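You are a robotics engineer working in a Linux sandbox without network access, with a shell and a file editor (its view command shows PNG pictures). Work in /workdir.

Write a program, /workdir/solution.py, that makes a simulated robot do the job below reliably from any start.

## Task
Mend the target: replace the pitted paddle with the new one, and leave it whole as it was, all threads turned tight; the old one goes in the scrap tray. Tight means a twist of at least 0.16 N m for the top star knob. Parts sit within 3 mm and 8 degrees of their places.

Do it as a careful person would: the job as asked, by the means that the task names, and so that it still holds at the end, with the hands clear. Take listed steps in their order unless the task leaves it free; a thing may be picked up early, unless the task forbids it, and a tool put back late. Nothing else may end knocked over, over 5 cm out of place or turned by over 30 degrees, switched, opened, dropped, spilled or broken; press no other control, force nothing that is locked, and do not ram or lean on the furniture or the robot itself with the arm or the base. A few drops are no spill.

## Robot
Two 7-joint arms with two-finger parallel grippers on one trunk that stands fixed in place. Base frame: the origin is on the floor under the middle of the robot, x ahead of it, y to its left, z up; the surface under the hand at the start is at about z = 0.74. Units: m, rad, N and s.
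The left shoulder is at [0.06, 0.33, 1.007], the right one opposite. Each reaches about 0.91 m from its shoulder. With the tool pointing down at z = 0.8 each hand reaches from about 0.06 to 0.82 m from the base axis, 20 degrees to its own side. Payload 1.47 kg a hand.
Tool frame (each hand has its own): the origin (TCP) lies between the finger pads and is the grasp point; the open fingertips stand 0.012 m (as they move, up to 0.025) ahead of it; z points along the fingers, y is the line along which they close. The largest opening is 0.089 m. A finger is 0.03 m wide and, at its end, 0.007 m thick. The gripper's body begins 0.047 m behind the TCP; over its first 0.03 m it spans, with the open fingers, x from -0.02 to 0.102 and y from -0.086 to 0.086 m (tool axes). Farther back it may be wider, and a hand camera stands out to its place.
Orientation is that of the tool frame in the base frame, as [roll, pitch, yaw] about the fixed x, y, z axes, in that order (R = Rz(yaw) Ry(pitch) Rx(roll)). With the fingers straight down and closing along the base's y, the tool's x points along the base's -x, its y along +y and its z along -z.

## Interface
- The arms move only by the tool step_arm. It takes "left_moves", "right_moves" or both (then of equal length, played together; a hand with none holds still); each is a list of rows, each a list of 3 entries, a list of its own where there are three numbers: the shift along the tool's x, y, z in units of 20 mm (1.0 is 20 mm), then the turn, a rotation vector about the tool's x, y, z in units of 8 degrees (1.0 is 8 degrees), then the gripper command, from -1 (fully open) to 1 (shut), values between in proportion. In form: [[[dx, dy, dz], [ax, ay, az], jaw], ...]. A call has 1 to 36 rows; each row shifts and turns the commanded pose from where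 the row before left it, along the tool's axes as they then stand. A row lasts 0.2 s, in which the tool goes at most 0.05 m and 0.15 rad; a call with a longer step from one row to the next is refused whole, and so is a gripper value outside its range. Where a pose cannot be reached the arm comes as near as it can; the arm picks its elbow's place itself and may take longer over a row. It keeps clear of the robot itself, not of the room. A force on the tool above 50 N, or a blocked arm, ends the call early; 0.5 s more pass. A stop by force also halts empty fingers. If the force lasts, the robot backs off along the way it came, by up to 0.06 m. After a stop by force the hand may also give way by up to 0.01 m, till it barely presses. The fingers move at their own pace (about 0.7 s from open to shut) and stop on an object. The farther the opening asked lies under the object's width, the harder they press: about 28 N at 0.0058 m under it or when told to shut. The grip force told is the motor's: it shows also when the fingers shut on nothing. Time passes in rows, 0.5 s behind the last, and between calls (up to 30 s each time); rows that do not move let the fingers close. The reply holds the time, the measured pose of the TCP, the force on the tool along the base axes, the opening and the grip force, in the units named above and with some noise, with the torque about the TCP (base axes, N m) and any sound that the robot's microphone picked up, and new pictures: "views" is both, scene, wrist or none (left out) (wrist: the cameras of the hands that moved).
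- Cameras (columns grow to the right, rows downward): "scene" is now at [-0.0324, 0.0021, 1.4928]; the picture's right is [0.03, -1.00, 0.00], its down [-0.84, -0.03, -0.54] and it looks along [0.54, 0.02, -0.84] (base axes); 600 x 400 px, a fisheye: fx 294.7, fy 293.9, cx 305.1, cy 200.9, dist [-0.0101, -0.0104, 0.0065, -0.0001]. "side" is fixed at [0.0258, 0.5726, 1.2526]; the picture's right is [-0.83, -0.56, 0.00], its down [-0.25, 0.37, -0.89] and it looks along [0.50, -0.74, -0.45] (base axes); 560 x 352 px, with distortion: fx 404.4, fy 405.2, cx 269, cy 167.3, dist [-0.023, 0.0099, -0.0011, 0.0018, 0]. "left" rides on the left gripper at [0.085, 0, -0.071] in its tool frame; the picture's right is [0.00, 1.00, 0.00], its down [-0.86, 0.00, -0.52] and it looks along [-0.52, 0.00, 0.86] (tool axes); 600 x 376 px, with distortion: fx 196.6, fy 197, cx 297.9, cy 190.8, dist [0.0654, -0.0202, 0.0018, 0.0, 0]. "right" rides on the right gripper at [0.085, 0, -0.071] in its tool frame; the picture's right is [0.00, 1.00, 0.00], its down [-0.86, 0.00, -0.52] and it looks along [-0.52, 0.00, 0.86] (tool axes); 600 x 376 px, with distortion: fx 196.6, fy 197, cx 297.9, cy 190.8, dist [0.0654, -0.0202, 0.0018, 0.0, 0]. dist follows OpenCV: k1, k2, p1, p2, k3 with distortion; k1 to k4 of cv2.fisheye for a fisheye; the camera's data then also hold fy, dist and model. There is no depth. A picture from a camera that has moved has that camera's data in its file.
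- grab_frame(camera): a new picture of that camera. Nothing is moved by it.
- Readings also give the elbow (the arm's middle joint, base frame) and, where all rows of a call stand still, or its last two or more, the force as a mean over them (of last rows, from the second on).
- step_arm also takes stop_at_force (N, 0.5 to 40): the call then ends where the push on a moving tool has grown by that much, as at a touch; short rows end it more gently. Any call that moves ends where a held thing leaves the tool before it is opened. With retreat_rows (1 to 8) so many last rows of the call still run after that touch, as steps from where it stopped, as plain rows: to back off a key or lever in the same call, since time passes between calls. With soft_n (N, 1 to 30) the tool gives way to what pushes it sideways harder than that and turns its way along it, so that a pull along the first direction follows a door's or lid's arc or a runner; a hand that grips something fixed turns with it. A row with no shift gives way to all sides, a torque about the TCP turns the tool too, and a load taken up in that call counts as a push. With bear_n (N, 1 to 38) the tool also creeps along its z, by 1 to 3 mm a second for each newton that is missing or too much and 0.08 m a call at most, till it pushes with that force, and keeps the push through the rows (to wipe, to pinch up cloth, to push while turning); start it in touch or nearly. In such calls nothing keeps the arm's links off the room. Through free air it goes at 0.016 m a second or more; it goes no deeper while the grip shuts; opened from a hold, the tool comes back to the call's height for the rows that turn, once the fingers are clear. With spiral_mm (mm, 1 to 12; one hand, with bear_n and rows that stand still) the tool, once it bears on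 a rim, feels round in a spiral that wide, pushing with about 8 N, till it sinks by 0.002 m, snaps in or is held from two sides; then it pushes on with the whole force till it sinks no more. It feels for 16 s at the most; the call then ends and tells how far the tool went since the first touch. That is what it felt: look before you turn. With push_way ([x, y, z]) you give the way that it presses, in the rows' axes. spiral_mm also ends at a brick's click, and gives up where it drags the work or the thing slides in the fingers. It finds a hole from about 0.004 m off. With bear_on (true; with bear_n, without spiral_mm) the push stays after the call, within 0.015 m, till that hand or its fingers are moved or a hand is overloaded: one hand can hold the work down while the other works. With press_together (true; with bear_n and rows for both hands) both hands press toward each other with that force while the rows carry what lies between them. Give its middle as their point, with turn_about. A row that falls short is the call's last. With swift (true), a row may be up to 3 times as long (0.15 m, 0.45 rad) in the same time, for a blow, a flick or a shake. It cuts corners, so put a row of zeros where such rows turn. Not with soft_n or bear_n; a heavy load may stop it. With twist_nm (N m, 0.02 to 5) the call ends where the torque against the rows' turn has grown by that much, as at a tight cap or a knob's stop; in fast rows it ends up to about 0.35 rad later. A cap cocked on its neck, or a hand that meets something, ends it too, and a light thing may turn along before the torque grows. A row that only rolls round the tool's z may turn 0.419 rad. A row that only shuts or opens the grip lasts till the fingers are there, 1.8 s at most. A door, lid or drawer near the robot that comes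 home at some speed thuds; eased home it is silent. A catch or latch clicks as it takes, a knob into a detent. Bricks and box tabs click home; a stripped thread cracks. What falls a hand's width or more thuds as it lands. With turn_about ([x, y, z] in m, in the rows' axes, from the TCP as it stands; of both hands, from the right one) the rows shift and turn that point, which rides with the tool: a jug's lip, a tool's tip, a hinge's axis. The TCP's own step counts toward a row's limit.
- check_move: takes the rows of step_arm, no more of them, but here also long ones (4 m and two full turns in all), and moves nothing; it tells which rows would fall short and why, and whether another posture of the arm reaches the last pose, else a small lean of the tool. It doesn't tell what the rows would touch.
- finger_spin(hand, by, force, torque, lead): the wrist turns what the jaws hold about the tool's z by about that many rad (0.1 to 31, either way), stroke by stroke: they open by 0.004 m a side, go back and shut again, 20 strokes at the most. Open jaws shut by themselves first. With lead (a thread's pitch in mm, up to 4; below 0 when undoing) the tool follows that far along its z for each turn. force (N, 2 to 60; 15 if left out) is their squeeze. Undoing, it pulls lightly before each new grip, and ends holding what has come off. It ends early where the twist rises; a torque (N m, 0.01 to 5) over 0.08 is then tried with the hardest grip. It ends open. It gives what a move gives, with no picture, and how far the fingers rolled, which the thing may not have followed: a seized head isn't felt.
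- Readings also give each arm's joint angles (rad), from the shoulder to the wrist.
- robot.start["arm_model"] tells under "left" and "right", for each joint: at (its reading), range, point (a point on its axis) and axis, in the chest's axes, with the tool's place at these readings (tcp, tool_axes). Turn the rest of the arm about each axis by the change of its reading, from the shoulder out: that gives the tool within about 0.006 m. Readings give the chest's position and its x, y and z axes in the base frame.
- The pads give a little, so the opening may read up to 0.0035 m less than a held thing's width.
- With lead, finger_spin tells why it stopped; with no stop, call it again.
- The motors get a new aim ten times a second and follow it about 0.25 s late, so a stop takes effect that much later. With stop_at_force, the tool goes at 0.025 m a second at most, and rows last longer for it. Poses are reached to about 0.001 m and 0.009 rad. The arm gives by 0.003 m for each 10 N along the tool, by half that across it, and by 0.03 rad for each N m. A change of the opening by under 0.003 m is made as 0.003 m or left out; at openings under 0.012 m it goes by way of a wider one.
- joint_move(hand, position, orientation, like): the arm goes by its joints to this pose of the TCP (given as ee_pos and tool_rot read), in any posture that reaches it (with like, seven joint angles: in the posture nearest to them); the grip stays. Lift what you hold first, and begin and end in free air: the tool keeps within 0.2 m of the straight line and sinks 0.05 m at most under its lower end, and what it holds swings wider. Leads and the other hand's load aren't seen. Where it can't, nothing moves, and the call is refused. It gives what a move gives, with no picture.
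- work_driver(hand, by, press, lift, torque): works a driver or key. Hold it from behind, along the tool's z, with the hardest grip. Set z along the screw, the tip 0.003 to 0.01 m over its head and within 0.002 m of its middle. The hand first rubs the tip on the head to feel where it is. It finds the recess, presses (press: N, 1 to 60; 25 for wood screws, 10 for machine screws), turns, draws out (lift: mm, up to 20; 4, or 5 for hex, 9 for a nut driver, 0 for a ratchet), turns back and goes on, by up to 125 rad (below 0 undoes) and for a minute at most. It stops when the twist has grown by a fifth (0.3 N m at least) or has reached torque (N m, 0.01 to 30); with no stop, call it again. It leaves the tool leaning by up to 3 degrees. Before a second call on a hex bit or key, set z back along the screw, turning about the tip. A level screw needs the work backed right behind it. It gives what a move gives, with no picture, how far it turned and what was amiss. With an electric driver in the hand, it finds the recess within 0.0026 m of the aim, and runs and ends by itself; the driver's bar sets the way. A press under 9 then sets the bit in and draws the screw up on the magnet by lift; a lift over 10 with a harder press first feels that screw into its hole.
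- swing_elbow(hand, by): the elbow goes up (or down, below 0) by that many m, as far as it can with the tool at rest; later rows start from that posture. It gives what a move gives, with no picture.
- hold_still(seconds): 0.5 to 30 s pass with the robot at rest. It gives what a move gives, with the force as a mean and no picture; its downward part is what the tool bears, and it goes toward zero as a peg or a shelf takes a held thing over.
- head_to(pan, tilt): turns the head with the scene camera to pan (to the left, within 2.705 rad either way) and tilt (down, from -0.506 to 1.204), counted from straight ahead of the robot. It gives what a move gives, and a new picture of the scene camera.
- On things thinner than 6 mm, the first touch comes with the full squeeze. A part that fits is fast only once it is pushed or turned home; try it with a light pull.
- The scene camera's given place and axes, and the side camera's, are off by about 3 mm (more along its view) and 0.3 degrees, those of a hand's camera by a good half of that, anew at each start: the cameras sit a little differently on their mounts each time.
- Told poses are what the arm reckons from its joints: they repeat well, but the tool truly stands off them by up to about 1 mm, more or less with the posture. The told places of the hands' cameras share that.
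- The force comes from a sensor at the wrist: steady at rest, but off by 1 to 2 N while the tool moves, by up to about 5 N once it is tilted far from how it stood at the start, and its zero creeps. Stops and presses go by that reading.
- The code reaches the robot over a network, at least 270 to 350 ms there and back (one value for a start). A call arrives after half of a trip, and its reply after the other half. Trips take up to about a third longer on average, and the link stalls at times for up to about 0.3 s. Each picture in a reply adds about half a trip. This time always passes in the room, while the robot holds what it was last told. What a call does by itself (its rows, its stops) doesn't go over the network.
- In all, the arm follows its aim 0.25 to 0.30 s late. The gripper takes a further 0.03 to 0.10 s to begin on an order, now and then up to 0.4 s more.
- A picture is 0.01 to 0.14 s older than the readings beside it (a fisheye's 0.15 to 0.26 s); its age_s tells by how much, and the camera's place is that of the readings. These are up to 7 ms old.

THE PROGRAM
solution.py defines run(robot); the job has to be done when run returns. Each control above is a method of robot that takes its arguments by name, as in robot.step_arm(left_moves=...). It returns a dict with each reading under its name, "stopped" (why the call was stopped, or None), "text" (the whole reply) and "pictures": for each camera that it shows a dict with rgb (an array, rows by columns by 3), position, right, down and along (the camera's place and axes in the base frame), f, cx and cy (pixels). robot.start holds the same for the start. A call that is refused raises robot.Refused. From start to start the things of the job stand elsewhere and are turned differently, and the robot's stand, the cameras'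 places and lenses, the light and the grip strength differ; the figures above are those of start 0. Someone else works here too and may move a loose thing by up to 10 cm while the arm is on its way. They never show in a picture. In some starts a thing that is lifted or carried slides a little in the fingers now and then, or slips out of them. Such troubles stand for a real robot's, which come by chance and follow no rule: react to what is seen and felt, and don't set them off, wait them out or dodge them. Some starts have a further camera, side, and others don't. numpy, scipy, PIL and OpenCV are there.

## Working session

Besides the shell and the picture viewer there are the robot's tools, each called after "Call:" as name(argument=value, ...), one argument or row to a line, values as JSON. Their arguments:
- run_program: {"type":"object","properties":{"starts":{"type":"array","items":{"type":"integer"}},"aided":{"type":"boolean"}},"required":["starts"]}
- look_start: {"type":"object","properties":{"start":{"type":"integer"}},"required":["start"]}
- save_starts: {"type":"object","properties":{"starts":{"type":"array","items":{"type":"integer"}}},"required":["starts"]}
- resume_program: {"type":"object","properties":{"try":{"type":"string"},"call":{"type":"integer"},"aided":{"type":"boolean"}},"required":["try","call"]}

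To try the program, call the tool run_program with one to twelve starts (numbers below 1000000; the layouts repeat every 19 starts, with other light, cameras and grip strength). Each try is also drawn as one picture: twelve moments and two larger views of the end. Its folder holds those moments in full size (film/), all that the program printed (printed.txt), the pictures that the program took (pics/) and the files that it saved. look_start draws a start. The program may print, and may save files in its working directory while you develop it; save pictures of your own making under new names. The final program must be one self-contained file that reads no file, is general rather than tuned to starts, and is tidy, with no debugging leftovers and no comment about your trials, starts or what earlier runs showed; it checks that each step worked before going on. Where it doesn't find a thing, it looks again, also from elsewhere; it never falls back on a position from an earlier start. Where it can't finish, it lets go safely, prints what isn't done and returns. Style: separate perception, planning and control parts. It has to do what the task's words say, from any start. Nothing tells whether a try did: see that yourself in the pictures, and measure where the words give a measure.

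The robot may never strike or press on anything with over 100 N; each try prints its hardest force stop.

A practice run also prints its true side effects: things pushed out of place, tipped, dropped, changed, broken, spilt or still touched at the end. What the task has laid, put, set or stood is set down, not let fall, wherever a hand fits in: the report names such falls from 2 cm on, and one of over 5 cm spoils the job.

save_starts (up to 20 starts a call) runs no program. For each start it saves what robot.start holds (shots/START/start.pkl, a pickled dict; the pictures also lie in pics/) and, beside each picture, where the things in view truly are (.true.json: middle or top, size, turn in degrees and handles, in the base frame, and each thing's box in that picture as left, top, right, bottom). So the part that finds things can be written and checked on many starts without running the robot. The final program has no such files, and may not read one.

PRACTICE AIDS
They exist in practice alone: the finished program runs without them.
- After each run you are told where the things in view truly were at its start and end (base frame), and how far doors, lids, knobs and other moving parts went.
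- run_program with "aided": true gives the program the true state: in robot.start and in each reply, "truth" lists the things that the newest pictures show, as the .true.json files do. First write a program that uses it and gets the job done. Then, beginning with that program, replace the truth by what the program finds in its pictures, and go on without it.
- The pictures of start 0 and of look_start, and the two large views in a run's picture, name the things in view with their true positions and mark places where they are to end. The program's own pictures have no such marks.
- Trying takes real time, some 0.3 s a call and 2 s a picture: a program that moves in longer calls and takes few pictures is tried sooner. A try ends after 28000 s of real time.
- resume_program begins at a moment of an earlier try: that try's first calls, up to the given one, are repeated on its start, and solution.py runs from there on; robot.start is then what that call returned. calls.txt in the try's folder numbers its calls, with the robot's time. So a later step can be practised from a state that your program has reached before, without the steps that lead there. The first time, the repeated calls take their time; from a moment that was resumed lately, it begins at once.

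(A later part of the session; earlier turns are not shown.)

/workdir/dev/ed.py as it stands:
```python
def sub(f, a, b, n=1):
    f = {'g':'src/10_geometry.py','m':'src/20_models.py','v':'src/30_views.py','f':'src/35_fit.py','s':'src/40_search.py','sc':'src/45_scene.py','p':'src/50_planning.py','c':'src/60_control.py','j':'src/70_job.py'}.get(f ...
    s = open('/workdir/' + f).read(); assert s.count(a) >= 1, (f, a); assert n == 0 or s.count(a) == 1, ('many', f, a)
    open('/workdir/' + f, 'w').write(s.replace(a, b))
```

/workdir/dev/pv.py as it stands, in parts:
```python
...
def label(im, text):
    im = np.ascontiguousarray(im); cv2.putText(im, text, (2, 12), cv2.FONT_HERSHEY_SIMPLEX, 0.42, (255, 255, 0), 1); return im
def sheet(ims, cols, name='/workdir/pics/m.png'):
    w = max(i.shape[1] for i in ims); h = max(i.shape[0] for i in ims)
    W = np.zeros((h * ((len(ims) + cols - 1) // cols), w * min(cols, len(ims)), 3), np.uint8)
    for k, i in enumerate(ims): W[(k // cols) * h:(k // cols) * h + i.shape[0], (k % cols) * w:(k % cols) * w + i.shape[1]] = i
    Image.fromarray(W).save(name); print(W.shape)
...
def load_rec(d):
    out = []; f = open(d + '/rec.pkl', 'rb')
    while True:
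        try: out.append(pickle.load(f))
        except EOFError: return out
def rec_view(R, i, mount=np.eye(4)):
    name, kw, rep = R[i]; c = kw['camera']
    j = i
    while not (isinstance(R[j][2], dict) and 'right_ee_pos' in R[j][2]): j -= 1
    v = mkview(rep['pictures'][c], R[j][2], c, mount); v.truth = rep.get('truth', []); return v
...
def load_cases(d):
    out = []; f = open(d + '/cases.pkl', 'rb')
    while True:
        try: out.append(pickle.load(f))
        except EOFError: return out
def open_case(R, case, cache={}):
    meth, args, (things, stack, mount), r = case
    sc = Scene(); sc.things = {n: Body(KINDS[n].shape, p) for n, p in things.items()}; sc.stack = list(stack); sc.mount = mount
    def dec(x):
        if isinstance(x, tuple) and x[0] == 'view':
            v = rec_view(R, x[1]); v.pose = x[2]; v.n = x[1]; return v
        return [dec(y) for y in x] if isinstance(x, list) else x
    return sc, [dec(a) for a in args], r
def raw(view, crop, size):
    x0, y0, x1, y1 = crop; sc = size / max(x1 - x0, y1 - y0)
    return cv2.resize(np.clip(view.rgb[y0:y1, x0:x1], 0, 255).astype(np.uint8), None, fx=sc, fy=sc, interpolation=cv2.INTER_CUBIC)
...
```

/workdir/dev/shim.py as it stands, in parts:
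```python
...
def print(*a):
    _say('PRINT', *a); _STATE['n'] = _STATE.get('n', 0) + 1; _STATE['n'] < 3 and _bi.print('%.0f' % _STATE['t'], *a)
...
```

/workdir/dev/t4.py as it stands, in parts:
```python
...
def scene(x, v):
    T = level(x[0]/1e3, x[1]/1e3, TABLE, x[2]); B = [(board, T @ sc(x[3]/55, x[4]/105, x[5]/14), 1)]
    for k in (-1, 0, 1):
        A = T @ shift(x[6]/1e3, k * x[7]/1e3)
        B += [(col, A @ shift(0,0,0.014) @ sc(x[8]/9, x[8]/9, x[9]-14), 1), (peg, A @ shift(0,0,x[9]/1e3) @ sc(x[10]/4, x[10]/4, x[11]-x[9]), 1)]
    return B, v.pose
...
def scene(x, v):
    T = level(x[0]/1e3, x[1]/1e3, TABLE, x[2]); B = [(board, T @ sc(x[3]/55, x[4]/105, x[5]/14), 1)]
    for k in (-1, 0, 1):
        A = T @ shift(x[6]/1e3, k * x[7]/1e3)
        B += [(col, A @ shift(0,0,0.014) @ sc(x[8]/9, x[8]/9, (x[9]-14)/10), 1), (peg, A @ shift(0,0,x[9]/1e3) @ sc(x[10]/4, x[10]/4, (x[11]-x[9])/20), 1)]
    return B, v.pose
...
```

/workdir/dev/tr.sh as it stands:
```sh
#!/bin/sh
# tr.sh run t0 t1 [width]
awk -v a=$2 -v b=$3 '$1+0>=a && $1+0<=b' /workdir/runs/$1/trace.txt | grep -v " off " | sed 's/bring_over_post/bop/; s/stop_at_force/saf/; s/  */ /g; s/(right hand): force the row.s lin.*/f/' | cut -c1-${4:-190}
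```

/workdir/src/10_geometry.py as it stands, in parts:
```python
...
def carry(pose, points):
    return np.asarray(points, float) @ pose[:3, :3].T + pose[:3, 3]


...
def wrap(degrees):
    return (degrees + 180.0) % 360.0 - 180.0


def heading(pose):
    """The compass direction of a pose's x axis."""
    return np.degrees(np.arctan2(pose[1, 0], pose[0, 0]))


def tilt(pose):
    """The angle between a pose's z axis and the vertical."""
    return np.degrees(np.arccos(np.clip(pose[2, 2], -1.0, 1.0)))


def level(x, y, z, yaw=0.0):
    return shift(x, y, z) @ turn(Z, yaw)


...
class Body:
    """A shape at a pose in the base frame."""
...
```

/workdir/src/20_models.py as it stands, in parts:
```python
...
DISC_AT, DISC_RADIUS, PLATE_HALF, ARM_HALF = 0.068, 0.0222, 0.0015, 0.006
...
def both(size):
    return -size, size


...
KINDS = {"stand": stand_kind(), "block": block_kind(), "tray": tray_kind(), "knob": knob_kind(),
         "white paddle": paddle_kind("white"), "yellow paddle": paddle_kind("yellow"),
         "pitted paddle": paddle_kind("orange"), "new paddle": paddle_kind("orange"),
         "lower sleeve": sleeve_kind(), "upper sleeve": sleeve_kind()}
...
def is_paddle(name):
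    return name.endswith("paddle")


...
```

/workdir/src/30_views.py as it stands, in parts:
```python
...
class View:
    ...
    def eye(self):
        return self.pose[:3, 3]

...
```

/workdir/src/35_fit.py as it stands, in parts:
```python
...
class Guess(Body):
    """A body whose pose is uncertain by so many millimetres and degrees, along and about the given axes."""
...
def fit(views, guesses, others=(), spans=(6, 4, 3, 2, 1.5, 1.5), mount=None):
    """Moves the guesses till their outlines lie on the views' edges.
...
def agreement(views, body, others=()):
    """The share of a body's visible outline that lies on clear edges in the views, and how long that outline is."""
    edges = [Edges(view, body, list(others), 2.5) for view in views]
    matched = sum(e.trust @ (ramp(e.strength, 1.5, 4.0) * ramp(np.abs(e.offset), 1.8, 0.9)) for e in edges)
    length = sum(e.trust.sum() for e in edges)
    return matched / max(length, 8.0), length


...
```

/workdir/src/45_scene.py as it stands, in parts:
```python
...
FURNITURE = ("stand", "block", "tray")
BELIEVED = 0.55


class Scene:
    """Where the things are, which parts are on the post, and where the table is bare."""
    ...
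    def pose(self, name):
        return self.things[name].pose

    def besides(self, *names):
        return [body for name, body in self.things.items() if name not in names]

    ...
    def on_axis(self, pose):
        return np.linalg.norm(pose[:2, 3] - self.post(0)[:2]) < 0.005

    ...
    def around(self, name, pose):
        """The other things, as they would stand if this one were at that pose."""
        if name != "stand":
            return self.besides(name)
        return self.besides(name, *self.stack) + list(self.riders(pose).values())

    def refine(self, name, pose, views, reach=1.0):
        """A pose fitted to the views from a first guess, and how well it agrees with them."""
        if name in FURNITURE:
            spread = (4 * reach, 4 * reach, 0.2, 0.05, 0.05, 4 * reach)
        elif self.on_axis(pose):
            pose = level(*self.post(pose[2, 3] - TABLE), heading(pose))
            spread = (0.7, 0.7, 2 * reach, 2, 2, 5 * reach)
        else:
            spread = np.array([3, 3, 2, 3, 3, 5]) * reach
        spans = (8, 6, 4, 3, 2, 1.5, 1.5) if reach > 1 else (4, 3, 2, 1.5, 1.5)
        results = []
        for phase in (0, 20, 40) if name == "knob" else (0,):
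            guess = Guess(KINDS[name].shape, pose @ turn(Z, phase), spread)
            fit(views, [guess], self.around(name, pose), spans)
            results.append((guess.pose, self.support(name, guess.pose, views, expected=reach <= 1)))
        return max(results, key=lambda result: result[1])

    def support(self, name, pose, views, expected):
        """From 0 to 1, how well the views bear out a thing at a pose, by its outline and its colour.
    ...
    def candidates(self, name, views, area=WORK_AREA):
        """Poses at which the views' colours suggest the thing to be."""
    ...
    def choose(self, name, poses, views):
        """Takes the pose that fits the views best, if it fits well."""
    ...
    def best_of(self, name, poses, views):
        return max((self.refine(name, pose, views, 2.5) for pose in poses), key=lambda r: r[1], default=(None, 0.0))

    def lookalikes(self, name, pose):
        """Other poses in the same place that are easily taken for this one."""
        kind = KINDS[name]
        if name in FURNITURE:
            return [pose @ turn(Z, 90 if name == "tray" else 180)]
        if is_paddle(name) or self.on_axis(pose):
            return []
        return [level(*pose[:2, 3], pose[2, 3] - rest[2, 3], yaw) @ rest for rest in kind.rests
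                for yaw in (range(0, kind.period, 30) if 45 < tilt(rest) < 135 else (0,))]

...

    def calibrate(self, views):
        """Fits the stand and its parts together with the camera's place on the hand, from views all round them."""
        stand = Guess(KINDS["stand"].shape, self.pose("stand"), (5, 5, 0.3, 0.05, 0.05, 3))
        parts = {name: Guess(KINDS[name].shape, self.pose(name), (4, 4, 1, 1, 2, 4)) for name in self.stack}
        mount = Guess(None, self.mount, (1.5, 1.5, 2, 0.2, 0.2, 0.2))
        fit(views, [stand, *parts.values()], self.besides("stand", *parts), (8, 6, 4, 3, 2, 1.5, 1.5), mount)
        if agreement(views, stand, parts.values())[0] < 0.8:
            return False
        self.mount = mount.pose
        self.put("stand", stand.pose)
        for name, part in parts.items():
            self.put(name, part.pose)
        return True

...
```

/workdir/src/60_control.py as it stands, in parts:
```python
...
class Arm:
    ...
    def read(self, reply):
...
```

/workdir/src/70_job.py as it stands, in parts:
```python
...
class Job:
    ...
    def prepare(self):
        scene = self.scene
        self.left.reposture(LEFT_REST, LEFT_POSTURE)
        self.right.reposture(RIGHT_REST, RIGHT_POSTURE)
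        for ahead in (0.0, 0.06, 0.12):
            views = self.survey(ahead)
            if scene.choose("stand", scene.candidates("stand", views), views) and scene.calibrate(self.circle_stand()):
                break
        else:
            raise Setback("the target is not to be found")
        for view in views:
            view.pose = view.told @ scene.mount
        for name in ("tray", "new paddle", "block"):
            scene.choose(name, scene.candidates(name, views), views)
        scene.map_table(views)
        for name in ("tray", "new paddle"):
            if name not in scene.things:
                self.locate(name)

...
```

View /workdir/pics/m.png

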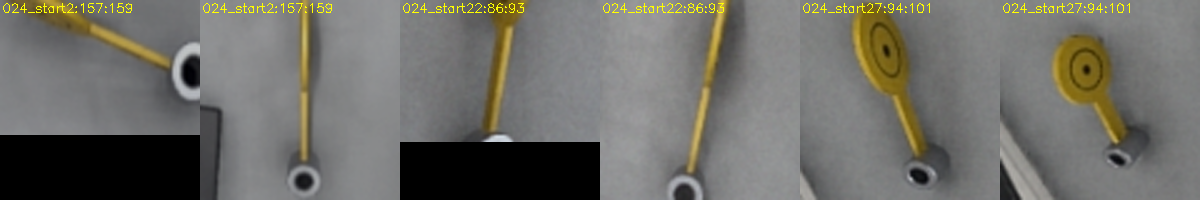

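```bash
cd /workdir; cat > /tmp/e.py <<'EOF'
exec(open('/workdir/dev/ed.py').read())
sub('sc','''        if is_paddle(name) or self.on_axis(pose):
            return []
''','''        if self.on_axis(pose):
            return []
        if is_paddle(name):
            slides = [(0, x) for x in (-0.03, -0.015, 0.0, 0.015, 0.03)] + [(180, x) for x in (0.06, 0.08, 0.1)]
            return [level(*carry(pose, (x, 0, 0))[:2], 0, heading(pose) + about) @ rest
                    for about, x in slides for rest in kind.rests[:2]]
''')
EOF
python3 /tmp/e.py; time OMP_NUM_THREADS=1 timeout 560 python3 dev/srch.py '024' 'yellow paddle,new paddle'
```

```text
Counter({('yellow paddle', 'ok'): 39, ('new paddle', 'ok'): 34, ('yellow paddle', 'wrong'): 3, ('new paddle', 'none'): 2, ('yellow paddle', 'none'): 1}) Counter({('yellow paddle', '[0]'): 36, ('new paddle', '[0]'): 34, ('yellow paddle', '[1]'): 3, ('yellow paddle', '[]'): 3, ('new paddle', '[]'): 1, ('yellow paddle', '[3]'): 1, ('new paddle', '[1]'): 1})
024_start15 60 70 new paddle [0] none [ 0.486 -0.021  0.755]
024_start15 94 104 new paddle [] none [ 0.486 -0.021  0.755]
024_start2 157 159 yellow paddle [] wrong [ 0.336 -0.207  0.753]
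024_start22 86 93 yellow paddle [] wrong [ 0.264 -0.197  0.754]
024_start32 142 144 yellow paddle [3] none [ 0.398 -0.19   0.753]
024_start38 86 93 yellow paddle [] wrong [ 0.315 -0.202  0.754]
real	1m26.737s
user	2m28.128s
sys	0m4.891s
```

```bash
cd /workdir; cat > dev/srch3.py <<'EOF'
exec(open('/workdir/dev/pv.py').read())
ims=[]
for spec in sys.argv[2:]:
    name=sys.argv[1]; d,i,j=spec.split(':'); d='runs/'+d; i,j=int(i),int(j); R=load_rec(d); V={}
    for c in load_cases(d):
        for v in (c[1][2] if c[0]=='refine' else [c[1][1]]):
            if v[1] in (i,j) and v[1] not in V: V[v[1]]=v; st=c[2]
    sc,(views,),_=open_case(R,('x',[[V[i],V[j]]],st,None))
    print(spec,[t for t in R[j][2]['truth'] if t['name']==name])
    p=sc.pose(name); print(p[:3,3],heading(p),tilt(p))
    q,s=sc.refine(name,p,views,2.5); print(q[:3,3],s,agreement(views,Body(KINDS[name].shape,q),sc.besides(name)))
    for v in views: ims.append(label(raw(v,(0,0,600,376),600),spec))
sheet(ims,2)
EOF
OMP_NUM_THREADS=1 python3 dev/srch3.py 'yellow paddle' 024_start2:157:159 024_start22:86:93
```

```text
024_start2:157:159 [{'name': 'yellow paddle', 'centre': [0.337, -0.147, 0.759], 'size': [0.1, 0.02, 0.045], 'yaw': -90.0, 'tilt': 7, 'foot_top_z': [0.731, 0.787]}]
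[ 0.337 -0.107  0.754] -89.95223962040299 7.3584346240907665
[ 0.336 -0.107  0.753] 0.9496798497088166 (np.float64(0.9496798497088166), np.float64(122.5))
024_start22:86:93 [{'name': 'yellow paddle', 'centre': [0.317, -0.107, 0.759], 'size': [0.1, 0.02, 0.045], 'yaw': -120.0, 'tilt': 7, 'foot_top_z': [0.731, 0.787]}]
[ 0.337 -0.072  0.754] -120.1212080537638 6.8055826780970285
[ 0.337 -0.072  0.754] 0.9839548439621922 (np.float64(0.9839548439621922), np.float64(109.75))
(752, 1200, 3)
```

View /workdir/pics/m.png

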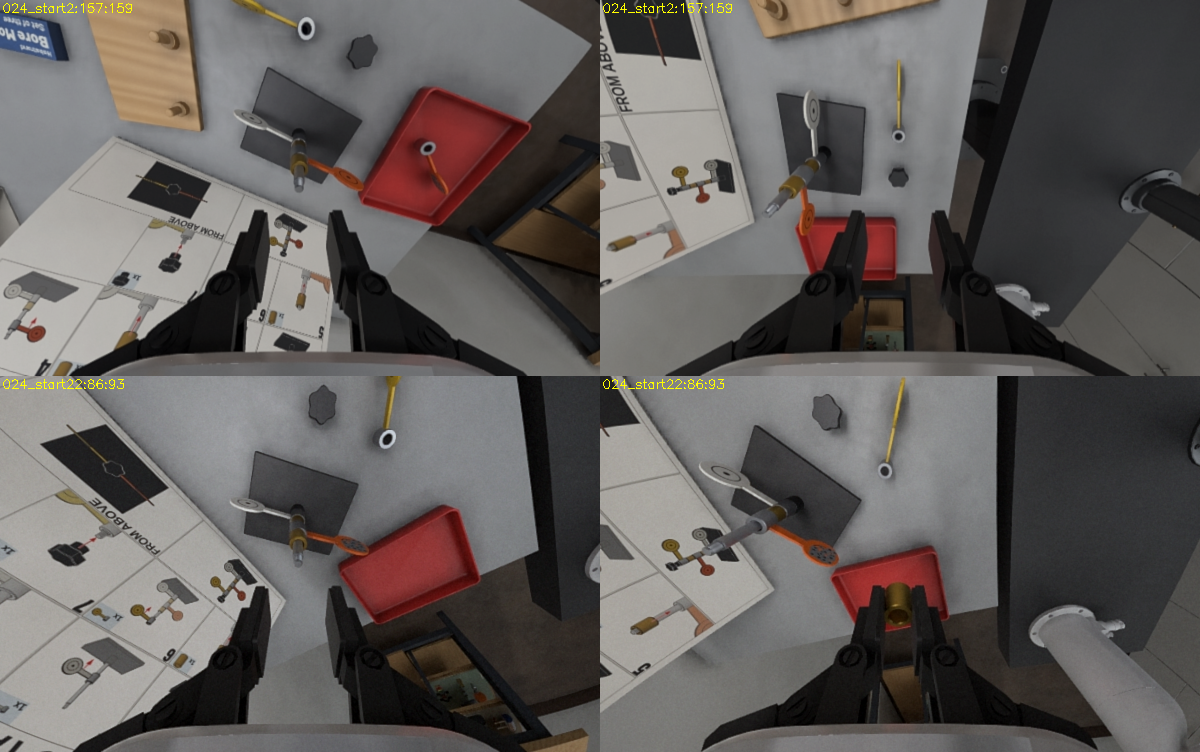

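```bash
cd /workdir; cat > /tmp/e.py <<'EOF'
exec(open('/workdir/dev/ed.py').read())
sub('sc','''            slides = [(0, x) for x in (-0.03, -0.015, 0.0, 0.015, 0.03)] + [(180, x) for x in (0.06, 0.08, 0.1)]
            return [level(*carry(pose, (x, 0, 0))[:2], 0, heading(pose) + about) @ rest
                    for about, x in slides for rest in kind.rests[:2]]
''','''            return [level(*carry(pose, (hub + slide, 0, 0))[:2], 0, heading(pose) + about) @ rest
                    for about, hub in ((0, 0.0), (180, DISC_AT + DISC_RADIUS))
                    for slide in np.linspace(-0.03, 0.03, 5) for rest in kind.rests[:2]]
''')
EOF
python3 /tmp/e.py; time OMP_NUM_THREADS=1 timeout 560 python3 dev/srch.py '024' 'yellow paddle,new paddle'
```

```text
Counter({('yellow paddle', 'ok'): 40, ('new paddle', 'ok'): 34, ('new paddle', 'none'): 2, ('yellow paddle', 'wrong'): 2, ('yellow paddle', 'none'): 1}) Counter({('yellow paddle', '[0]'): 36, ('new paddle', '[0]'): 34, ('yellow paddle', '[1]'): 3, ('yellow paddle', '[]'): 3, ('new paddle', '[]'): 1, ('yellow paddle', '[3]'): 1, ('new paddle', '[1]'): 1})
024_start15 60 70 new paddle [0] none [ 0.486 -0.021  0.755]
024_start15 94 104 new paddle [] none [ 0.486 -0.021  0.755]
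024_start22 86 93 yellow paddle [] wrong [ 0.264 -0.197  0.754]
024_start32 142 144 yellow paddle [3] none [ 0.398 -0.19   0.753]
024_start38 86 93 yellow paddle [] wrong [ 0.315 -0.202  0.754]
real	1m51.217s
user	3m9.153s
sys	0m5.916s
```

```bash
cd /workdir; cat dev/prep.py; time OMP_NUM_THREADS=1 timeout 560 python3 dev/prep.py '024'
```

```text
exec(open('/workdir/dev/pv.py').read())
NM={'stand':'target stand','block':'wooden peg block','tray':'scrap tray'}
for d in sorted(glob.glob('runs/%s_*'%sys.argv[1])):
    R=load_rec(d); G=[i for i,r in enumerate(R) if r[0]=='grab_frame'][:7]; t0=time.time()
    views=[rec_view(R,i) for i in G]; sc=Scene(); T=[t for v in views for t in v.truth if 'centre' in t]
    ok=sc.choose('stand',sc.candidates('stand',views[:4]),views[:4]) and sc.calibrate(views[4:]); views=views[:4]
    for v in views: v.pose=v.told@sc.mount
    line=''
    for n in ('tray','new paddle','block'):
        if not sc.choose(n,sc.candidates(n,views),views): line+=' | %s MISSING'%n; continue
        t=[t for t in T if t['name']==NM.get(n,n)]; p=sc.pose(n)
        e=(carry(p,(0.0405,0,0) if is_paddle(n) else (0,0,0))-t[0]['centre'])[:2]*1000 if t else np.zeros(2)
        line+=' | %s %.2f %s %.0f'%(n[:5],sc.support(n,p,views),e.round(0),(wrap(2*(heading(p)-t[0]['yaw']))/2 if n=='tray' else wrap(heading(p)-t[0]['yaw'])) if t else 0)
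    print(d[5:],ok,line,'%.0fs'%(time.time()-t0))Traceback (most recent call last):
  File "/workdir/dev/prep.py", line 13, in <module>
    line+=' | %s %.2f %s %.0f'%(n[:5],sc.support(n,p,views),e.round(0),(wrap(2*(heading(p)-t[0]['yaw']))/2 if n=='tray' else wrap(heading(p)-t[0]['yaw'])) if t else 0)
                                      ~~~~~~~~~~^^^^^^^^^^^
TypeError: Scene.support() missing 1 required positional argument: 'expected'

real	0m6.660s
user	0m6.421s
sys	0m0.211s
```

```bash
cd /workdir; sed -i 's/sc.support(n,p,views)/sc.support(n,p,views,False)/' dev/prep.py; (OMP_NUM_THREADS=1 timeout 560 python3 dev/prep.py '024' > /tmp/p24.txt 2>&1 &) ; OMP_NUM_THREADS=1 timeout 560 python3 dev/prep.py '018'; sleep 5; cat /tmp/p24.txt
```

```text
018_start20 True  | tray 0.84 [-1.  1.] -0 | new p 0.97 [-2.  1.] -0 | block 0.94 [-2.  1.] -1 12s
018_start21 True  | tray 0.82 [ 2. -2.] -0 | new p 0.98 [ 1. -0.] 0 | block 0.96 [ 1. -1.] -0 12s
018_start24 True  | tray 0.89 [0. 0.] 0 | new p 0.95 [-1.  1.] -0 | block 0.89 [-1.  1.] 0 12s
018_start25 True  | tray 0.79 [ 1. -0.] 0 | new p 0.86 [1. 0.] -0 | block 0.83 [ 1. -0.] -0 13s
018_start26 True  | tray 0.91 [-2. -1.] 0 | new p 0.95 [0. 0.] 0 | block 0.92 [-1.  1.] 0 13s
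018_start28 True  | tray 0.83 [1. 1.] -0 | new p 0.77 [1. 2.] -1 | block 0.86 [1. 2.] 0 12s
018_start29 True  | tray 0.81 [ 0. -0.] -0 | new p 0.94 [-1.  1.] 0 | block 0.93 [-1.  0.] -0 12s
018_start30 True  | tray 0.84 [2. 0.] -0 | new p 0.92 [2. 2.] 1 | block 0.86 [2. 1.] 0 12s
018_start31 True  | tray 0.84 [-0. -3.] -0 | new p 0.75 [-2. -1.] 0 | block 0.86 [-1. -1.] -0 12s
018_start33 True  | tray 0.86 [-2. -2.] 0 | new p 0.93 [ 0. -2.] 2 | block 0.92 [-0. -1.] 1 13s
018_start35 True  | tray 0.81 [ 1. -2.] -0 | new p 0.97 [ 0. -0.] -0 | block 0.81 [-0.  0.] 0 12s
018_start37 True  | tray 0.85 [ 0. -1.] -0 | new p 0.74 [-1.  1.] -0 | block 0.79 [-1.  1.] -0 12s
024_start15 True  | tray 0.80 [ 3. -2.] -0 | new p 0.94 [ 2. -0.] 1 | block 0.86 [ 1. -0.] -0 13s
024_start17 True  | tray 0.84 [1. 0.] 0 | new p 0.93 [1. 0.] 1 | block 0.89 [2. 1.] 0 12s
024_start2 True  | tray 0.82 [ 0. -1.] -0 | new p 0.97 [-0.  0.] 0 | block 0.85 [-1. -0.] -0 12s
024_start22 True  | tray 0.91 [-1. -2.] -0 | new p 0.76 [ 0. -0.] -0 | block 0.87 [ 1. -0.] 0 13s
Traceback (most recent call last):
  File "/workdir/dev/prep.py", line 10, in <module>
    if not sc.choose(n,sc.candidates(n,views),views): line+=' | %s MISSING'%n; continue
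           ~~~~~~~~~^^^^^^^^^^^^^^^^^^^^^^^^^^^^^^^^
  File "/workdir/src/45_scene.py", line 123, in choose
    pose, share = self.best_of(name, poses, views)
                  ~~~~~~~~~~~~^^^^^^^^^^^^^^^^^^^^
  File "/workdir/src/45_scene.py", line 134, in best_of
    return max((self.refine(name, pose, views, 2.5) for pose in poses), key=lambda r: r[1], default=(None, 0.0))
  File "/workdir/src/45_scene.py", line 134, in <genexpr>
    return max((self.refine(name, pose, views, 2.5) for pose in poses), key=lambda r: r[1], default=(None, 0.0))
                ~~~~~~~~~~~^^^^^^^^^^^^^^^^^^^^^^^^
  File "/workdir/src/45_scene.py", line 64, in refine
    elif self.on_axis(pose):
         ~~~~~~~~~~~~^^^^^^
  File "/workdir/src/45_scene.py", line 33, in on_axis
    return np.linalg.norm(pose[:2, 3] - self.post(0)[:2]) < 0.005
                                        ~~~~~~~~~^^^
  File "/workdir/src/45_scene.py", line 30, in post
    return carry(self.pose("stand"), (0, 0, height))
                 ~~~~~~~~~^^^^^^^^^
  File "/workdir/src/45_scene.py", line 20, in pose
    return self.things[name].pose
           ~~~~~~~~~~~^^^^^^
KeyError: 'stand'
```

```bash
cd /workdir; ls -d runs/024_*; dev/tr.sh 024_start23 0 60 160 | head -40
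cat > /tmp/q.py <<'EOF'
exec(open('/workdir/dev/pv.py').read())
d='runs/024_start23'
R=load_rec(d); G=[i for i,r in enumerate(R) if r[0]=='grab_frame'][:7]; print(G)
views=[rec_view(R,i) for i in G]; sc=Scene(); T=[t for v in views for t in v.truth if 'centre' in t and t['name']=='target stand']; print(T[:1])
for p in sc.candidates('stand',views[:4]):
    q,s=sc.refine('stand',p,views[:4],2.5); print(p[:3,3],heading(p),q[:3,3],heading(q),s)
sheet([raw(v,(0,0,600,376),600) for v in views[:4]],2)
EOF
OMP_NUM_THREADS=1 python3 /tmp/q.py
```

```text
runs/024_start15
runs/024_start17
runs/024_start2
runs/024_start22
runs/024_start23
runs/024_start27
runs/024_start32
runs/024_start38
runs/024_start5
runs/024_start55
runs/024_start7
runs/024_start8
 2.8 #1 prepare.reposture l 0 [0.3804 0.4784 1.1208] F [0.2, 0.2, -0.1] Tz 0.0 w 0.0888 
 4.3 #2 prepare.reposture r 0 [ 0.3202 -0.3595 1.0997] F [0.1, 0.2, 0.2] Tz 0.0 w 0.0888 
 5.4 #3 survey.view_from.travel r 1 [ 0.3197 -0.3606 1.0998] F [0.1, 0.3, 0.2] Tz 0.0 w 0.0888 
 9.3 #5 survey.view_from.travel r 9 [ 0.3304 -0.0011 1.1005] F [0.1, 0.2, -0.2] Tz -0.01 w 0.0888 
 15.4 #7 survey.view_from.travel r 22 [ 0.5407 -0.061 1.1008] F [0.6, 0.5, 0.3] Tz 0.01 w 0.0888 
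 18.6 #9 survey.view_from.travel r 9 [ 0.5499 -0.4209 1.0998] F [0.5, 0.3, 0.0] Tz -0.01 w 0.0888 
 18.6 refine stand 4 0.53 at [ 0.394 -0.18 0.74 ] err [-0.5 -2.8 0.1] yaw -95.8/-94 tilt 0.0/0
 18.6 refine stand 4 0.44 at [ 0.386 -0.176 0.74 ] err [-8.8 0.6 0. ] yaw -86.5/-94 tilt 0.0/0
 18.6 refine stand 4 0.64 at [ 0.395 -0.182 0.74 ] err [ 0.1 -5.2 -0.1] yaw 85.5/-94 tilt 0.0/0
 18.6 refine stand 4 0.32 at [ 0.394 -0.173 0.74 ] err [-0.9 4.3 -0. ] yaw 112.1/-94 tilt 0.0/0
 18.6 refine stand 4 0.49 at [ 0.175 -0.391 0.74 ] err [-219.7 -214. 0.1] yaw 90.0/-94 tilt 0.0/0
 18.6 refine stand 4 0.48 at [ 0.175 -0.364 0.74 ] err [-219.7 -186.9 0.1] yaw -90.0/-94 tilt 0.0/0
 27.9 #11 survey.view_from.travel r 21 [ 0.3799 -0.3607 1.1004] F [0.1, 0.2, 0.2] Tz -0.01 w 0.0888 
 31.2 #13 survey.view_from.travel r 9 [ 0.39 -0.0006 1.1001] F [0.2, 0.4, -0.3] Tz 0.0 w 0.0888 
 37.8 #15 survey.view_from.travel r 22 [ 0.5998 -0.0597 1.1007] F [0.3, 0.3, 0.2] Tz -0.01 w 0.0888 
 41.9 #17 survey.view_from.travel r 9 [ 0.6104 -0.4187 1.1 ] F [0.0, 0.0, 0.0] Tz 0.0 w 0.0888 
 41.9 refine stand 4 0.70 at [ 0.395 -0.182 0.74 ] err [-0.5 -5.1 0.1] yaw -94.3/-94 tilt 0.0/0
 41.9 refine stand 4 0.70 at [ 0.395 -0.182 0.74 ] err [-0.4 -5.1 0. ] yaw 85.7/-94 tilt 0.0/0
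 41.9 refine stand 4 0.30 at [ 0.373 -0.175 0.74 ] err [-22.2 2.2 0. ] yaw -74.3/-94 tilt 0.0/0
 41.9 refine stand 4 0.25 at [ 0.394 -0.172 0.74 ] err [-0.6 4.8 -0. ] yaw 114.9/-94 tilt 0.0/0
 41.9 refine stand 4 0.00 at [ 0.401 -0.326 0.74 ] err [ 5.5 -148.9 0. ] yaw 99.7/-94 tilt 0.0/0
 41.9 refine stand 4 0.11 at [0.187 0.093 0.74 ] err [-207.6 270. 0. ] yaw 140.3/-94 tilt 0.0/0
 49.4 #19 circle_stand.view_from.travel r 8 [ 0.3952 -0.1822 0.9854] F [0.1, 0.2, -0.2] Tz 0.0 w 0.0888 
 53.5 #21 circle_stand.view_from.travel r 13 [ 0.3953 -0.1817 0.9854] F [0.1, 0.2, -0.2] Tz 0.0 w 0.0888 
 57.5 #23 circle_stand.view_from.travel r 13 [ 0.3955 -0.1824 0.9852] F [0.3, 0.4, 0.2] Tz -0.01 w 0.0888 
 57.5 calibrate True [ 3.3023 -1.6839 -1.0482 0.0498 0.2048 0.0201] 
 stand at [ 0.393 -0.177 0.74 ] err [-1.8 0.2 0.2] yaw -94.3/-94 tilt 0.0/0 
 white paddle at [ 0.393 -0.177 0.789] err [-1.8 -0.5 -0. ] yaw -94.6/-94 tilt 0.1/0 
 lower sleeve at [ 0.394 -0.177 0.813] err [-1.2 -0. 0. ] yaw -94.3/-94 tilt 0.1/0 
 pitted paddle at [ 0.393 -0.176 0.837] err [-1.9 -0. -0.7] yaw 86.2/86 tilt 0.6/1 
 upper sleeve at [ 0.394 -0.177 0.861] err [-1.4 -0.7 0.1] yaw -94.2/-94 tilt 0.1/0 
 yellow paddle at [ 0.393 -0.177 0.884] err [-1.8 0.1 -1.1] yaw -94.3/-94 tilt 1.8/3 
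 knob at [ 0.393 -0.177 0.914] err [-1.7 0.3 0.1] yaw -94.5/-94 tilt 0.4/0
 57.5 refine tray 4 0.86 at [0.433 0.04 0.74 ] err [-2.1 -0.3 0.2] yaw 90.1/-90 tilt 0.0/0
 57.5 refine tray 4 0.45 at [0.449 0.054 0.74 ] err [13.9 13.9 0. ] yaw 0.4/-90 tilt 0.0/0
 57.5 refine tray 4 0.44 at [0.45 0.054 0.74 ] err [14.5 13.8 0. ] yaw 179.5/-90 tilt 0.0/0
 57.5 refine tray 4 0.16 at [0.445 0.042 0.74 ] err [ 9.7 1.7 -0. ] yaw 115.7/-90 tilt 0.0/0
 57.5 refine tray 4 0.43 at [0.448 0.026 0.74 ] err [ 13.5 -13.8 0.2] yaw 179.5/-90 tilt 0.0/0
 57.5 refine new paddle 4 0.54 at [ 0.642 -0.289 0.754] err [ 37.9 -37.3 0.4] yaw 135.2/-43 tilt 7.1/7
 57.5 refine new paddle 4 0.92 at [ 0.545 -0.195 0.754] err [-1.4 0.3 0.4] yaw -42.9/-43 tilt 7.6/7
[4, 6, 8, 10, 12, 14, 16]
[{'name': 'target stand', 'centre': [0.395, -0.177, 0.826], 'size': [0.15, 0.12, 0.172], 'yaw': -94.0, 'tilt': 0, 'foot_top_z': [0.74, 0.912]}]
[ 0.393 -0.174  0.74 ] -100.0 [ 0.394 -0.18   0.74 ] -95.82326487951053 0.5271215641652468
[ 0.372 -0.174  0.74 ] -80.00000000000003 [ 0.386 -0.176  0.74 ] -86.51247307461149 0.4430943471421613
[ 0.396 -0.177  0.74 ] 80.0 [ 0.395 -0.182  0.74 ] 85.50112185673997 0.642726254802798
[ 0.393 -0.174  0.74 ] 119.99999999999999 [ 0.394 -0.173  0.74 ] 112.08129869564036 0.31887267375120537
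[ 0.189 -0.39   0.74 ] 80.0 [ 0.175 -0.391  0.74 ] 89.95221551954937 0.4897419618348653
[ 0.189 -0.081  0.74 ] 100.0 [ 0.176 -0.079  0.74 ] 90.11529344237796 0.4935393630107916
(752, 1200, 3)
```

View /workdir/pics/m.png

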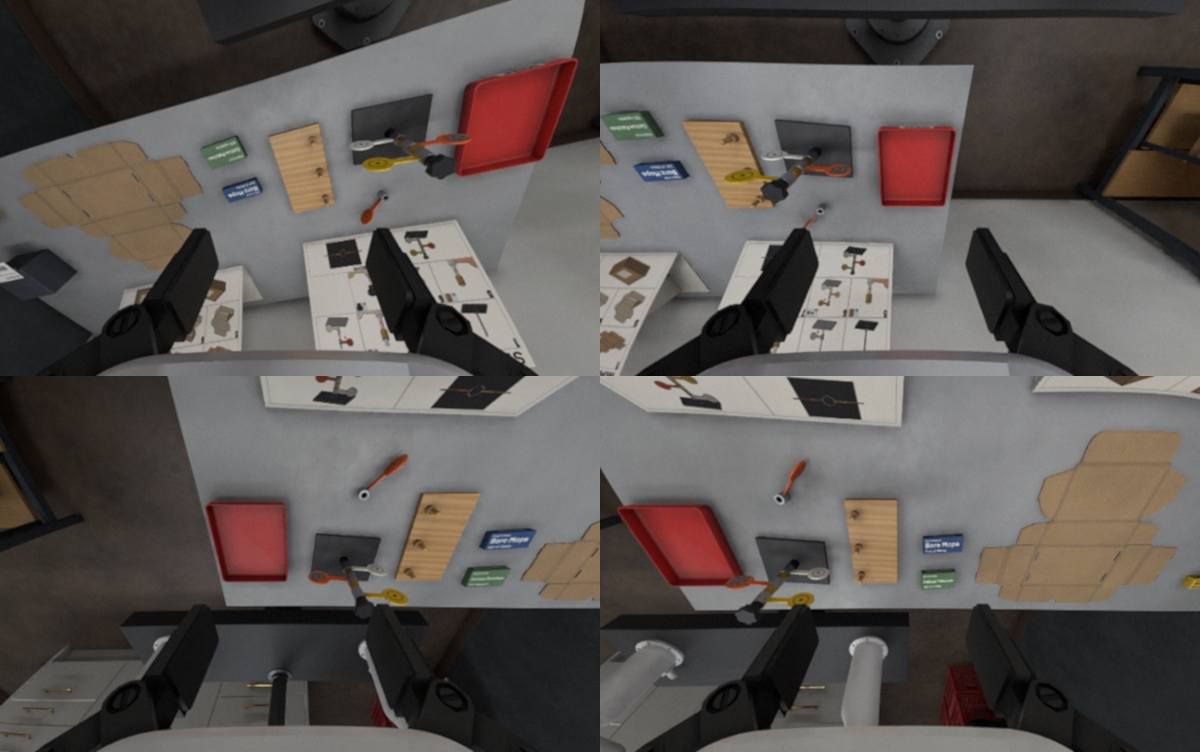

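```bash
cd /workdir; cat > dev/stand0.py <<'EOF'
exec(open('/workdir/dev/pv.py').read())
from multiprocessing import Pool
def one(d):
    R=load_rec(d); G=[i for i,r in enumerate(R) if r[0]=='grab_frame'][:4]
    views=[rec_view(R,i) for i in G]; sc=Scene(); T=[t for v in views for t in v.truth if 'centre' in t and t['name']=='target stand']
    if not T: return d
    c=np.array(T[0]['centre']); out=[]
    for p in sc.candidates('stand',views):
        for v in views: v.pose=v.told
        q,s=sc.refine('stand',p,views,2.5)
        g=Guess(KINDS['stand'].shape,q,(5,5,0.3,0.05,0.05,3)); m=Guess(None,np.eye(4),(1.5,1.5,2,0.2,0.2,0.2))
        fit(views,[g],sc.around('stand',q),(4,3,2,1.5,1.5),m)
        s2=sc.support('stand',g.pose,views,False)
        out.append((np.linalg.norm(g.pose[:2,3]-c[:2])<0.008 and abs(wrap(2*(heading(g.pose)-T[0]['yaw'])))<8,s,s2))
    f=lambda k,good: max([o[k] for o in out if o[0]==good],default=0)
    return '%s true %.2f -> %.2f   false %.2f -> %.2f'%(d[5:],f(1,True),f(2,True),f(1,False),f(2,False))
D=[d for r in sys.argv[1:] for d in sorted(glob.glob('runs/%s_start*'%r)) if os.path.exists(d+'/rec.pkl')]
with Pool(2) as p: print('\n'.join(p.map(one,D)))
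EOF
time OMP_NUM_THREADS=1 python3 dev/stand0.py 018 019 024
```

```text
018_start20 true 0.72 -> 1.00   false 0.35 -> 0.53
018_start21 true 0.83 -> 1.00   false 0.40 -> 0.43
018_start24 true 0.88 -> 1.00   false 0.36 -> 0.56
018_start25 true 0.98 -> 1.00   false 0.53 -> 0.52
018_start26 true 0.96 -> 1.00   false 0.26 -> 0.27
018_start28 true 0.98 -> 1.00   false 0.50 -> 0.54
018_start29 true 1.00 -> 1.00   false 0.33 -> 0.37
018_start30 true 0.91 -> 1.00   false 0.33 -> 0.36
018_start31 true 0.66 -> 1.00   false 0.32 -> 0.35
018_start33 true 0.99 -> 0.99   false 0.40 -> 0.40
018_start35 true 0.90 -> 1.00   false 0.45 -> 0.52
018_start37 true 0.99 -> 1.00   false 0.30 -> 0.32
019_start38 true 0.91 -> 1.00   false 0.45 -> 0.60
019_start41 true 1.00 -> 1.00   false 0.29 -> 0.35
019_start42 true 0.68 -> 0.99   false 0.36 -> 0.46
019_start43 true 0.99 -> 1.00   false 0.27 -> 0.28
019_start44 true 0.83 -> 1.00   false 0.40 -> 0.55
019_start46 true 0.76 -> 0.99   false 0.32 -> 0.32
019_start48 true 0.95 -> 1.00   false 0.33 -> 0.37
019_start50 true 0.83 -> 1.00   false 0.41 -> 0.47
019_start51 true 0.88 -> 1.00   false 0.37 -> 0.39
019_start52 true 0.96 -> 0.99   false 0.50 -> 0.52
019_start53 true 0.98 -> 1.00   false 0.26 -> 0.28
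019_start55 true 0.96 -> 1.00   false 0.48 -> 0.49
024_start15 true 0.93 -> 1.00   false 0.23 -> 0.25
024_start17 true 0.93 -> 0.99   false 0.56 -> 0.53
024_start2 true 0.96 -> 1.00   false 0.38 -> 0.53
024_start22 true 0.86 -> 1.00   false 0.49 -> 0.51
024_start23 true 0.64 -> 0.99   false 0.49 -> 0.55
024_start27 true 0.64 -> 1.00   false 0.31 -> 0.32
024_start32 true 1.00 -> 1.00   false 0.34 -> 0.60
024_start38 true 0.90 -> 1.00   false 0.48 -> 0.61
024_start5 true 1.00 -> 1.00   false 0.54 -> 0.61
024_start55 true 0.96 -> 1.00   false 0.44 -> 0.46
024_start7 true 0.94 -> 1.00   false 0.42 -> 0.51
024_start8 true 0.97 -> 1.00   false 0.27 -> 0.31
real	1m14.886s
user	2m9.359s
sys	0m4.478s
```

```bash
cd /workdir; cat > /tmp/e.py <<'EOF'
exec(open('/workdir/dev/ed.py').read())
sub('sc','''BELIEVED = 0.55
''','''BELIEVED = 0.55
STAND_SPREAD, MOUNT_SPREAD = (5, 5, 0.3, 0.05, 0.05, 3), (1.5, 1.5, 2, 0.2, 0.2, 0.2)
''')
sub('sc','''    def calibrate(self, views):
''','''    def find_stand(self, views):
        """Finds the stand while the camera's place on the hand is still uncertain, by fitting both."""
        pose, _ = self.best_of("stand", self.candidates("stand", views), views)
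        if pose is None:
            return False
        stand = Guess(KINDS["stand"].shape, pose, STAND_SPREAD)
        fit(views, [stand], self.around("stand", pose), mount=Guess(None, self.mount, MOUNT_SPREAD))
        return self.choose("stand", [stand.pose], views)

    def calibrate(self, views):
''')
sub('sc','self.pose("stand"), (5, 5, 0.3, 0.05, 0.05, 3))','self.pose("stand"), STAND_SPREAD)')
sub('sc','Guess(None, self.mount, (1.5, 1.5, 2, 0.2, 0.2, 0.2))','Guess(None, self.mount, MOUNT_SPREAD)')
sub('j','if scene.choose("stand", scene.candidates("stand", views), views) and scene.calibrate','if scene.find_stand(views) and scene.calibrate')
EOF
python3 /tmp/e.py
cat > dev/stand1.py <<'EOF'
exec(open('/workdir/dev/pv.py').read())
from multiprocessing import Pool
def one(d):
    R=load_rec(d); G=[i for i,r in enumerate(R) if r[0]=='grab_frame'][:4]
    views=[rec_view(R,i) for i in G]; sc=Scene(); T=[t for v in views for t in v.truth if 'centre' in t and t['name']=='target stand']
    ok=sc.find_stand(views); p=sc.pose('stand')
    return '%s %s %s %.1f'%(d[5:],ok,((p[:2,3]-T[0]['centre'][:2])*1000).round(1),wrap(heading(p)-T[0]['yaw']))
D=[d for r in sys.argv[1:] for d in sorted(glob.glob('runs/%s_start*'%r)) if os.path.exists(d+'/rec.pkl')]
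with Pool(2) as p: print('\n'.join(p.map(one,D)))
EOF
time OMP_NUM_THREADS=1 python3 dev/stand1.py 018 019 024; cat dev/shim.py
```

```text
018_start20 True [-1.5  1.8] -0.1
018_start21 True [ 2.1 -0.8] -0.3
018_start24 True [-1.4  0.3] 0.4
018_start25 True [ 1.7 -0. ] -0.3
018_start26 True [-0.  1.] 0.0
018_start28 True [1.1 2.3] 0.3
018_start29 True [-0.5  0.8] -0.2
018_start30 True [1.2 1.2] 0.5
018_start31 True [-0.7 -0.7] 0.1
018_start33 True [-0.5 -1.5] -0.2
018_start35 True [ 0.7 -0.5] 0.1
018_start37 True [-0.3  1. ] 0.2
019_start38 True [-0.4 -2.7] -0.0
019_start41 True [ 0.2 -0.4] -0.4
019_start42 True [0.  1.5] -0.5
019_start43 True [ 0.3 -0.8] 0.4
019_start44 True [ 0.8 -0.6] -0.3
019_start46 True [1.1 0.5] -0.2
019_start48 True [ 0.7 -0.5] -0.1
019_start50 True [ 1.5 -0.3] 0.2
019_start51 True [0.4 1.5] 0.0
019_start52 True [-0.7  1.3] -0.2
019_start53 True [-1.4  0. ] -0.3
019_start55 True [0.9 1.5] -0.4
024_start15 True [ 1.6 -1.1] -0.3
024_start17 True [2.  1.4] -0.3
024_start2 True [-0.   0.9] -0.2
024_start22 True [-0.1 -0.6] -0.5
024_start23 True [-2.   0.3] -0.3
024_start27 True [0.4 1.4] 0.0
024_start32 True [0.6 2.7] 0.1
024_start38 True [-0.3 -2.8] 0.0
024_start5 True [-0.8  0.9] 0.3
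024_start55 True [1.1 1.6] -0.3
024_start7 True [ 0.7 -0.9] 0.0
024_start8 True [0.5 0.3] -0.1


# ---------------- dev shim (never in the final file) ----------------
import pickle as _pk, traceback as _tb, time as _tm, sys as _sys, builtins as _bi
np.set_printoptions(precision=4, suppress=True, linewidth=220)
_LOG = open('trace.txt', 'w', buffering=1); _STATE = {'t': 0.0, 'truth': {}}
def _say(*a): _bi.print('%6.1f' % _STATE['t'], *a, file=_LOG)
def print(*a):
    _say('PRINT', *a); _STATE['n'] = _STATE.get('n', 0) + 1; _STATE['n'] < 3 and _bi.print('%.0f' % _STATE['t'], *a)
_RESUME = None
class _Rec:
    def __init__(s, r):
        s._r = r; s.start = r.start; s.Refused = r.Refused; s._f = open('rec.pkl', 'wb'); _pk.dump(('start', {}, r.start), s._f); s._n = 0
        s._old = []
        if _RESUME:
            f = open('/workdir/runs/%s/rec.pkl' % _RESUME[0], 'rb'); s._old = [_pk.load(f) for _ in range(_RESUME[1] + 1)]
            s.start = s._old[0][2]; s._f = open('rec.pkl', 'wb'); _pk.dump(s._old[0], s._f)
    def __getattr__(s, name):
        def call(**kw):
            s._n += 1
            try:
                if s._n < len(s._old):
                    assert s._old[s._n][0] == name, (s._n, name); rep = s._old[s._n][2]
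                    if isinstance(rep, str): raise s.Refused(rep)
                else: rep = getattr(s._r, name)(**kw)
            except s.Refused as e:
                _pk.dump((name, kw, str(e)), s._f); _say('REFUSED', name, e); raise
            _pk.dump((name, kw, rep), s._f); s._f.flush()
            _STATE['t'] = rep.get('time_s', _STATE['t'])
            if name == 'grab_frame':
                _STATE['truth'] = [t for t in rep.get('truth', []) if 'centre' in t and 'yaw' in t]
            else:
                h = 'left' if 'left_moves' in kw or kw.get('hand') == 'left' else 'right'
                who = [f.name for f in _tb.extract_stack()[:-1] if f.name not in ('call', 'follow', 'run', 'attempt', 'do', '<lambda>', '<module>', 'run_path', '_run_code', '_run_module_code', '_run_module_as_main', 'wrapped', '_main')][-3:]
                opts = {k: v for k, v in kw.items() if not k.endswith('moves') and k not in ('push_way', 'position', 'orientation', 'like', 'hand')}
                extra = ' / '.join(l for l in rep['text'].split('\n') if not l.startswith(('left_', 'right_', 'chest', 'head', 'truth', 'time', 'left j', 'right j')))
                _say('#%d' % s._n, '.'.join(who), h[0], len(kw.get(h + '_moves', [])), opts or '', np.array(rep[h + '_ee_pos']), 'F', rep[h + '_contact_force'], 'Tz', rep[h + '_ft_torque'][2], 'w', rep[h + '_grip_width'], extra[:130].replace('stopped in row', 'STOP').replace('the force on the tool changed by as much as was asked; the commanded pose now lies on', 'force'))
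            return rep
        return call
_NAMES = {'stand': 'target stand', 'block': 'wooden peg block', 'tray': 'scrap tray', 'knob': 'top star knob', 'upper sleeve': 'brass sleeve', 'lower sleeve': 'brass sleeve'}
def _err(name, pose):
    c = carry(pose, (0.0405, 0, 0) if is_paddle(name) else (0, 0, {'stand': 0.086, 'block': 0.025, 'tray': 0.015}.get(name, 0)))
    T = [t for t in _STATE['truth'] if t['name'] == _NAMES.get(name, name)]
    if not T: return 'at %s yaw %.1f tilt %.1f' % (pose[:3, 3], heading(pose), tilt(pose))
    t = min(T, key=lambda t: np.linalg.norm(c - t['centre']))
    return 'at %s err %s yaw %.1f/%.0f tilt %.1f/%.0f' % (pose[:3, 3].round(3), ((c - t['centre']) * 1000).round(1), heading(pose), t['yaw'], tilt(pose), t['tilt'])
def _hook(cls, meth, after):
    f = getattr(cls, meth)
    def wrapped(*a, **k):
        r = f(*a, **k); after(r, *a); return r
    setattr(cls, meth, wrapped)
_hook(Scene, 'refine', lambda r, s, name, pose, views, *x: _say('   refine', name, len(views), '%.2f' % r[1], _err(name, r[0])))
_hook(Scene, 'calibrate', lambda r, s, v: _say('   calibrate', r, untwist(s.mount) * [1e3, 1e3, 1e3, 1, 1, 1], *['\n          %s %s' % (n, _err(n, s.pose(n))) for n in ['stand'] + s.stack]))
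_hook(Scene, 'grip_on', lambda r, s, name, view, tool, grip: _say('   grip_on', name, 'NONE' if r is None else 'change %s share %.2f %s' % (np.r_[(r - grip)[:3, 3] * 1000, untwist(r @ inv(grip))[3:]].round(1), agreement([view], Body(KINDS[name].shape, tool @ r), s.besides(name))[0], _err(name, tool @ r))))
_hook(Job, 'planned_grasp', lambda r, s, name, cl=None: _say('   grasp', name, 'clutter %.4f' % clearance(r, s.grasp.opening, cl, False) if cl else '', 'back %.3f' % clearance(r, s.grasp.opening, [s.scene.backdrop], False), 'cost %.1f open %.3f' % (s.grasp.cost, s.grasp.opening), s.grasp.local[:3, 3], 'yaw %.0f' % wrist_yaw(r), 'room %.4f' % clearance(r, s.grasp.opening, s.scene.besides(name))))
_hook(Arm, 'follow', lambda r, s, *a: _say('      off', (untwist(inv(s.aim) @ s.pose)[3:]).round(1), ((s.place - s.aim[:3, 3]) * 1000).round(1)))
_hook(Job, 'attempt', lambda r, s, title, step: _say('=====', title, r))
_CASES = open('cases.pkl', 'wb')
def _case(cls, meth):
    f = getattr(cls, meth)
    def wrapped(s, *a):
        state = ({n: b.pose for n, b in s.things.items()}, list(s.stack), s.mount)
        enc = lambda x: ('view', x.n, x.pose) if isinstance(x, View) else [enc(y) for y in x] if isinstance(x, list) else x
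        r = f(s, *a); _pk.dump((meth, [enc(x) for x in a], state, r), _CASES); _CASES.flush(); return r
    setattr(cls, meth, wrapped)
_case(Scene, 'refine'); _case(Scene, 'grip_on')
_hook(Job, 'view', lambda r, s: setattr(r, 'n', s.robot._n))
_main = run
def run(robot):
    t0 = _tm.process_time()
    try: _main(_Rec(robot))
    except Exception: _say('CRASH', _tb.format_exc()); _bi.print('CRASH')
    _say('END cpu %.0f' % (_tm.process_time() - t0))
real	1m11.676s
user	2m3.348s
sys	0m4.462s
```

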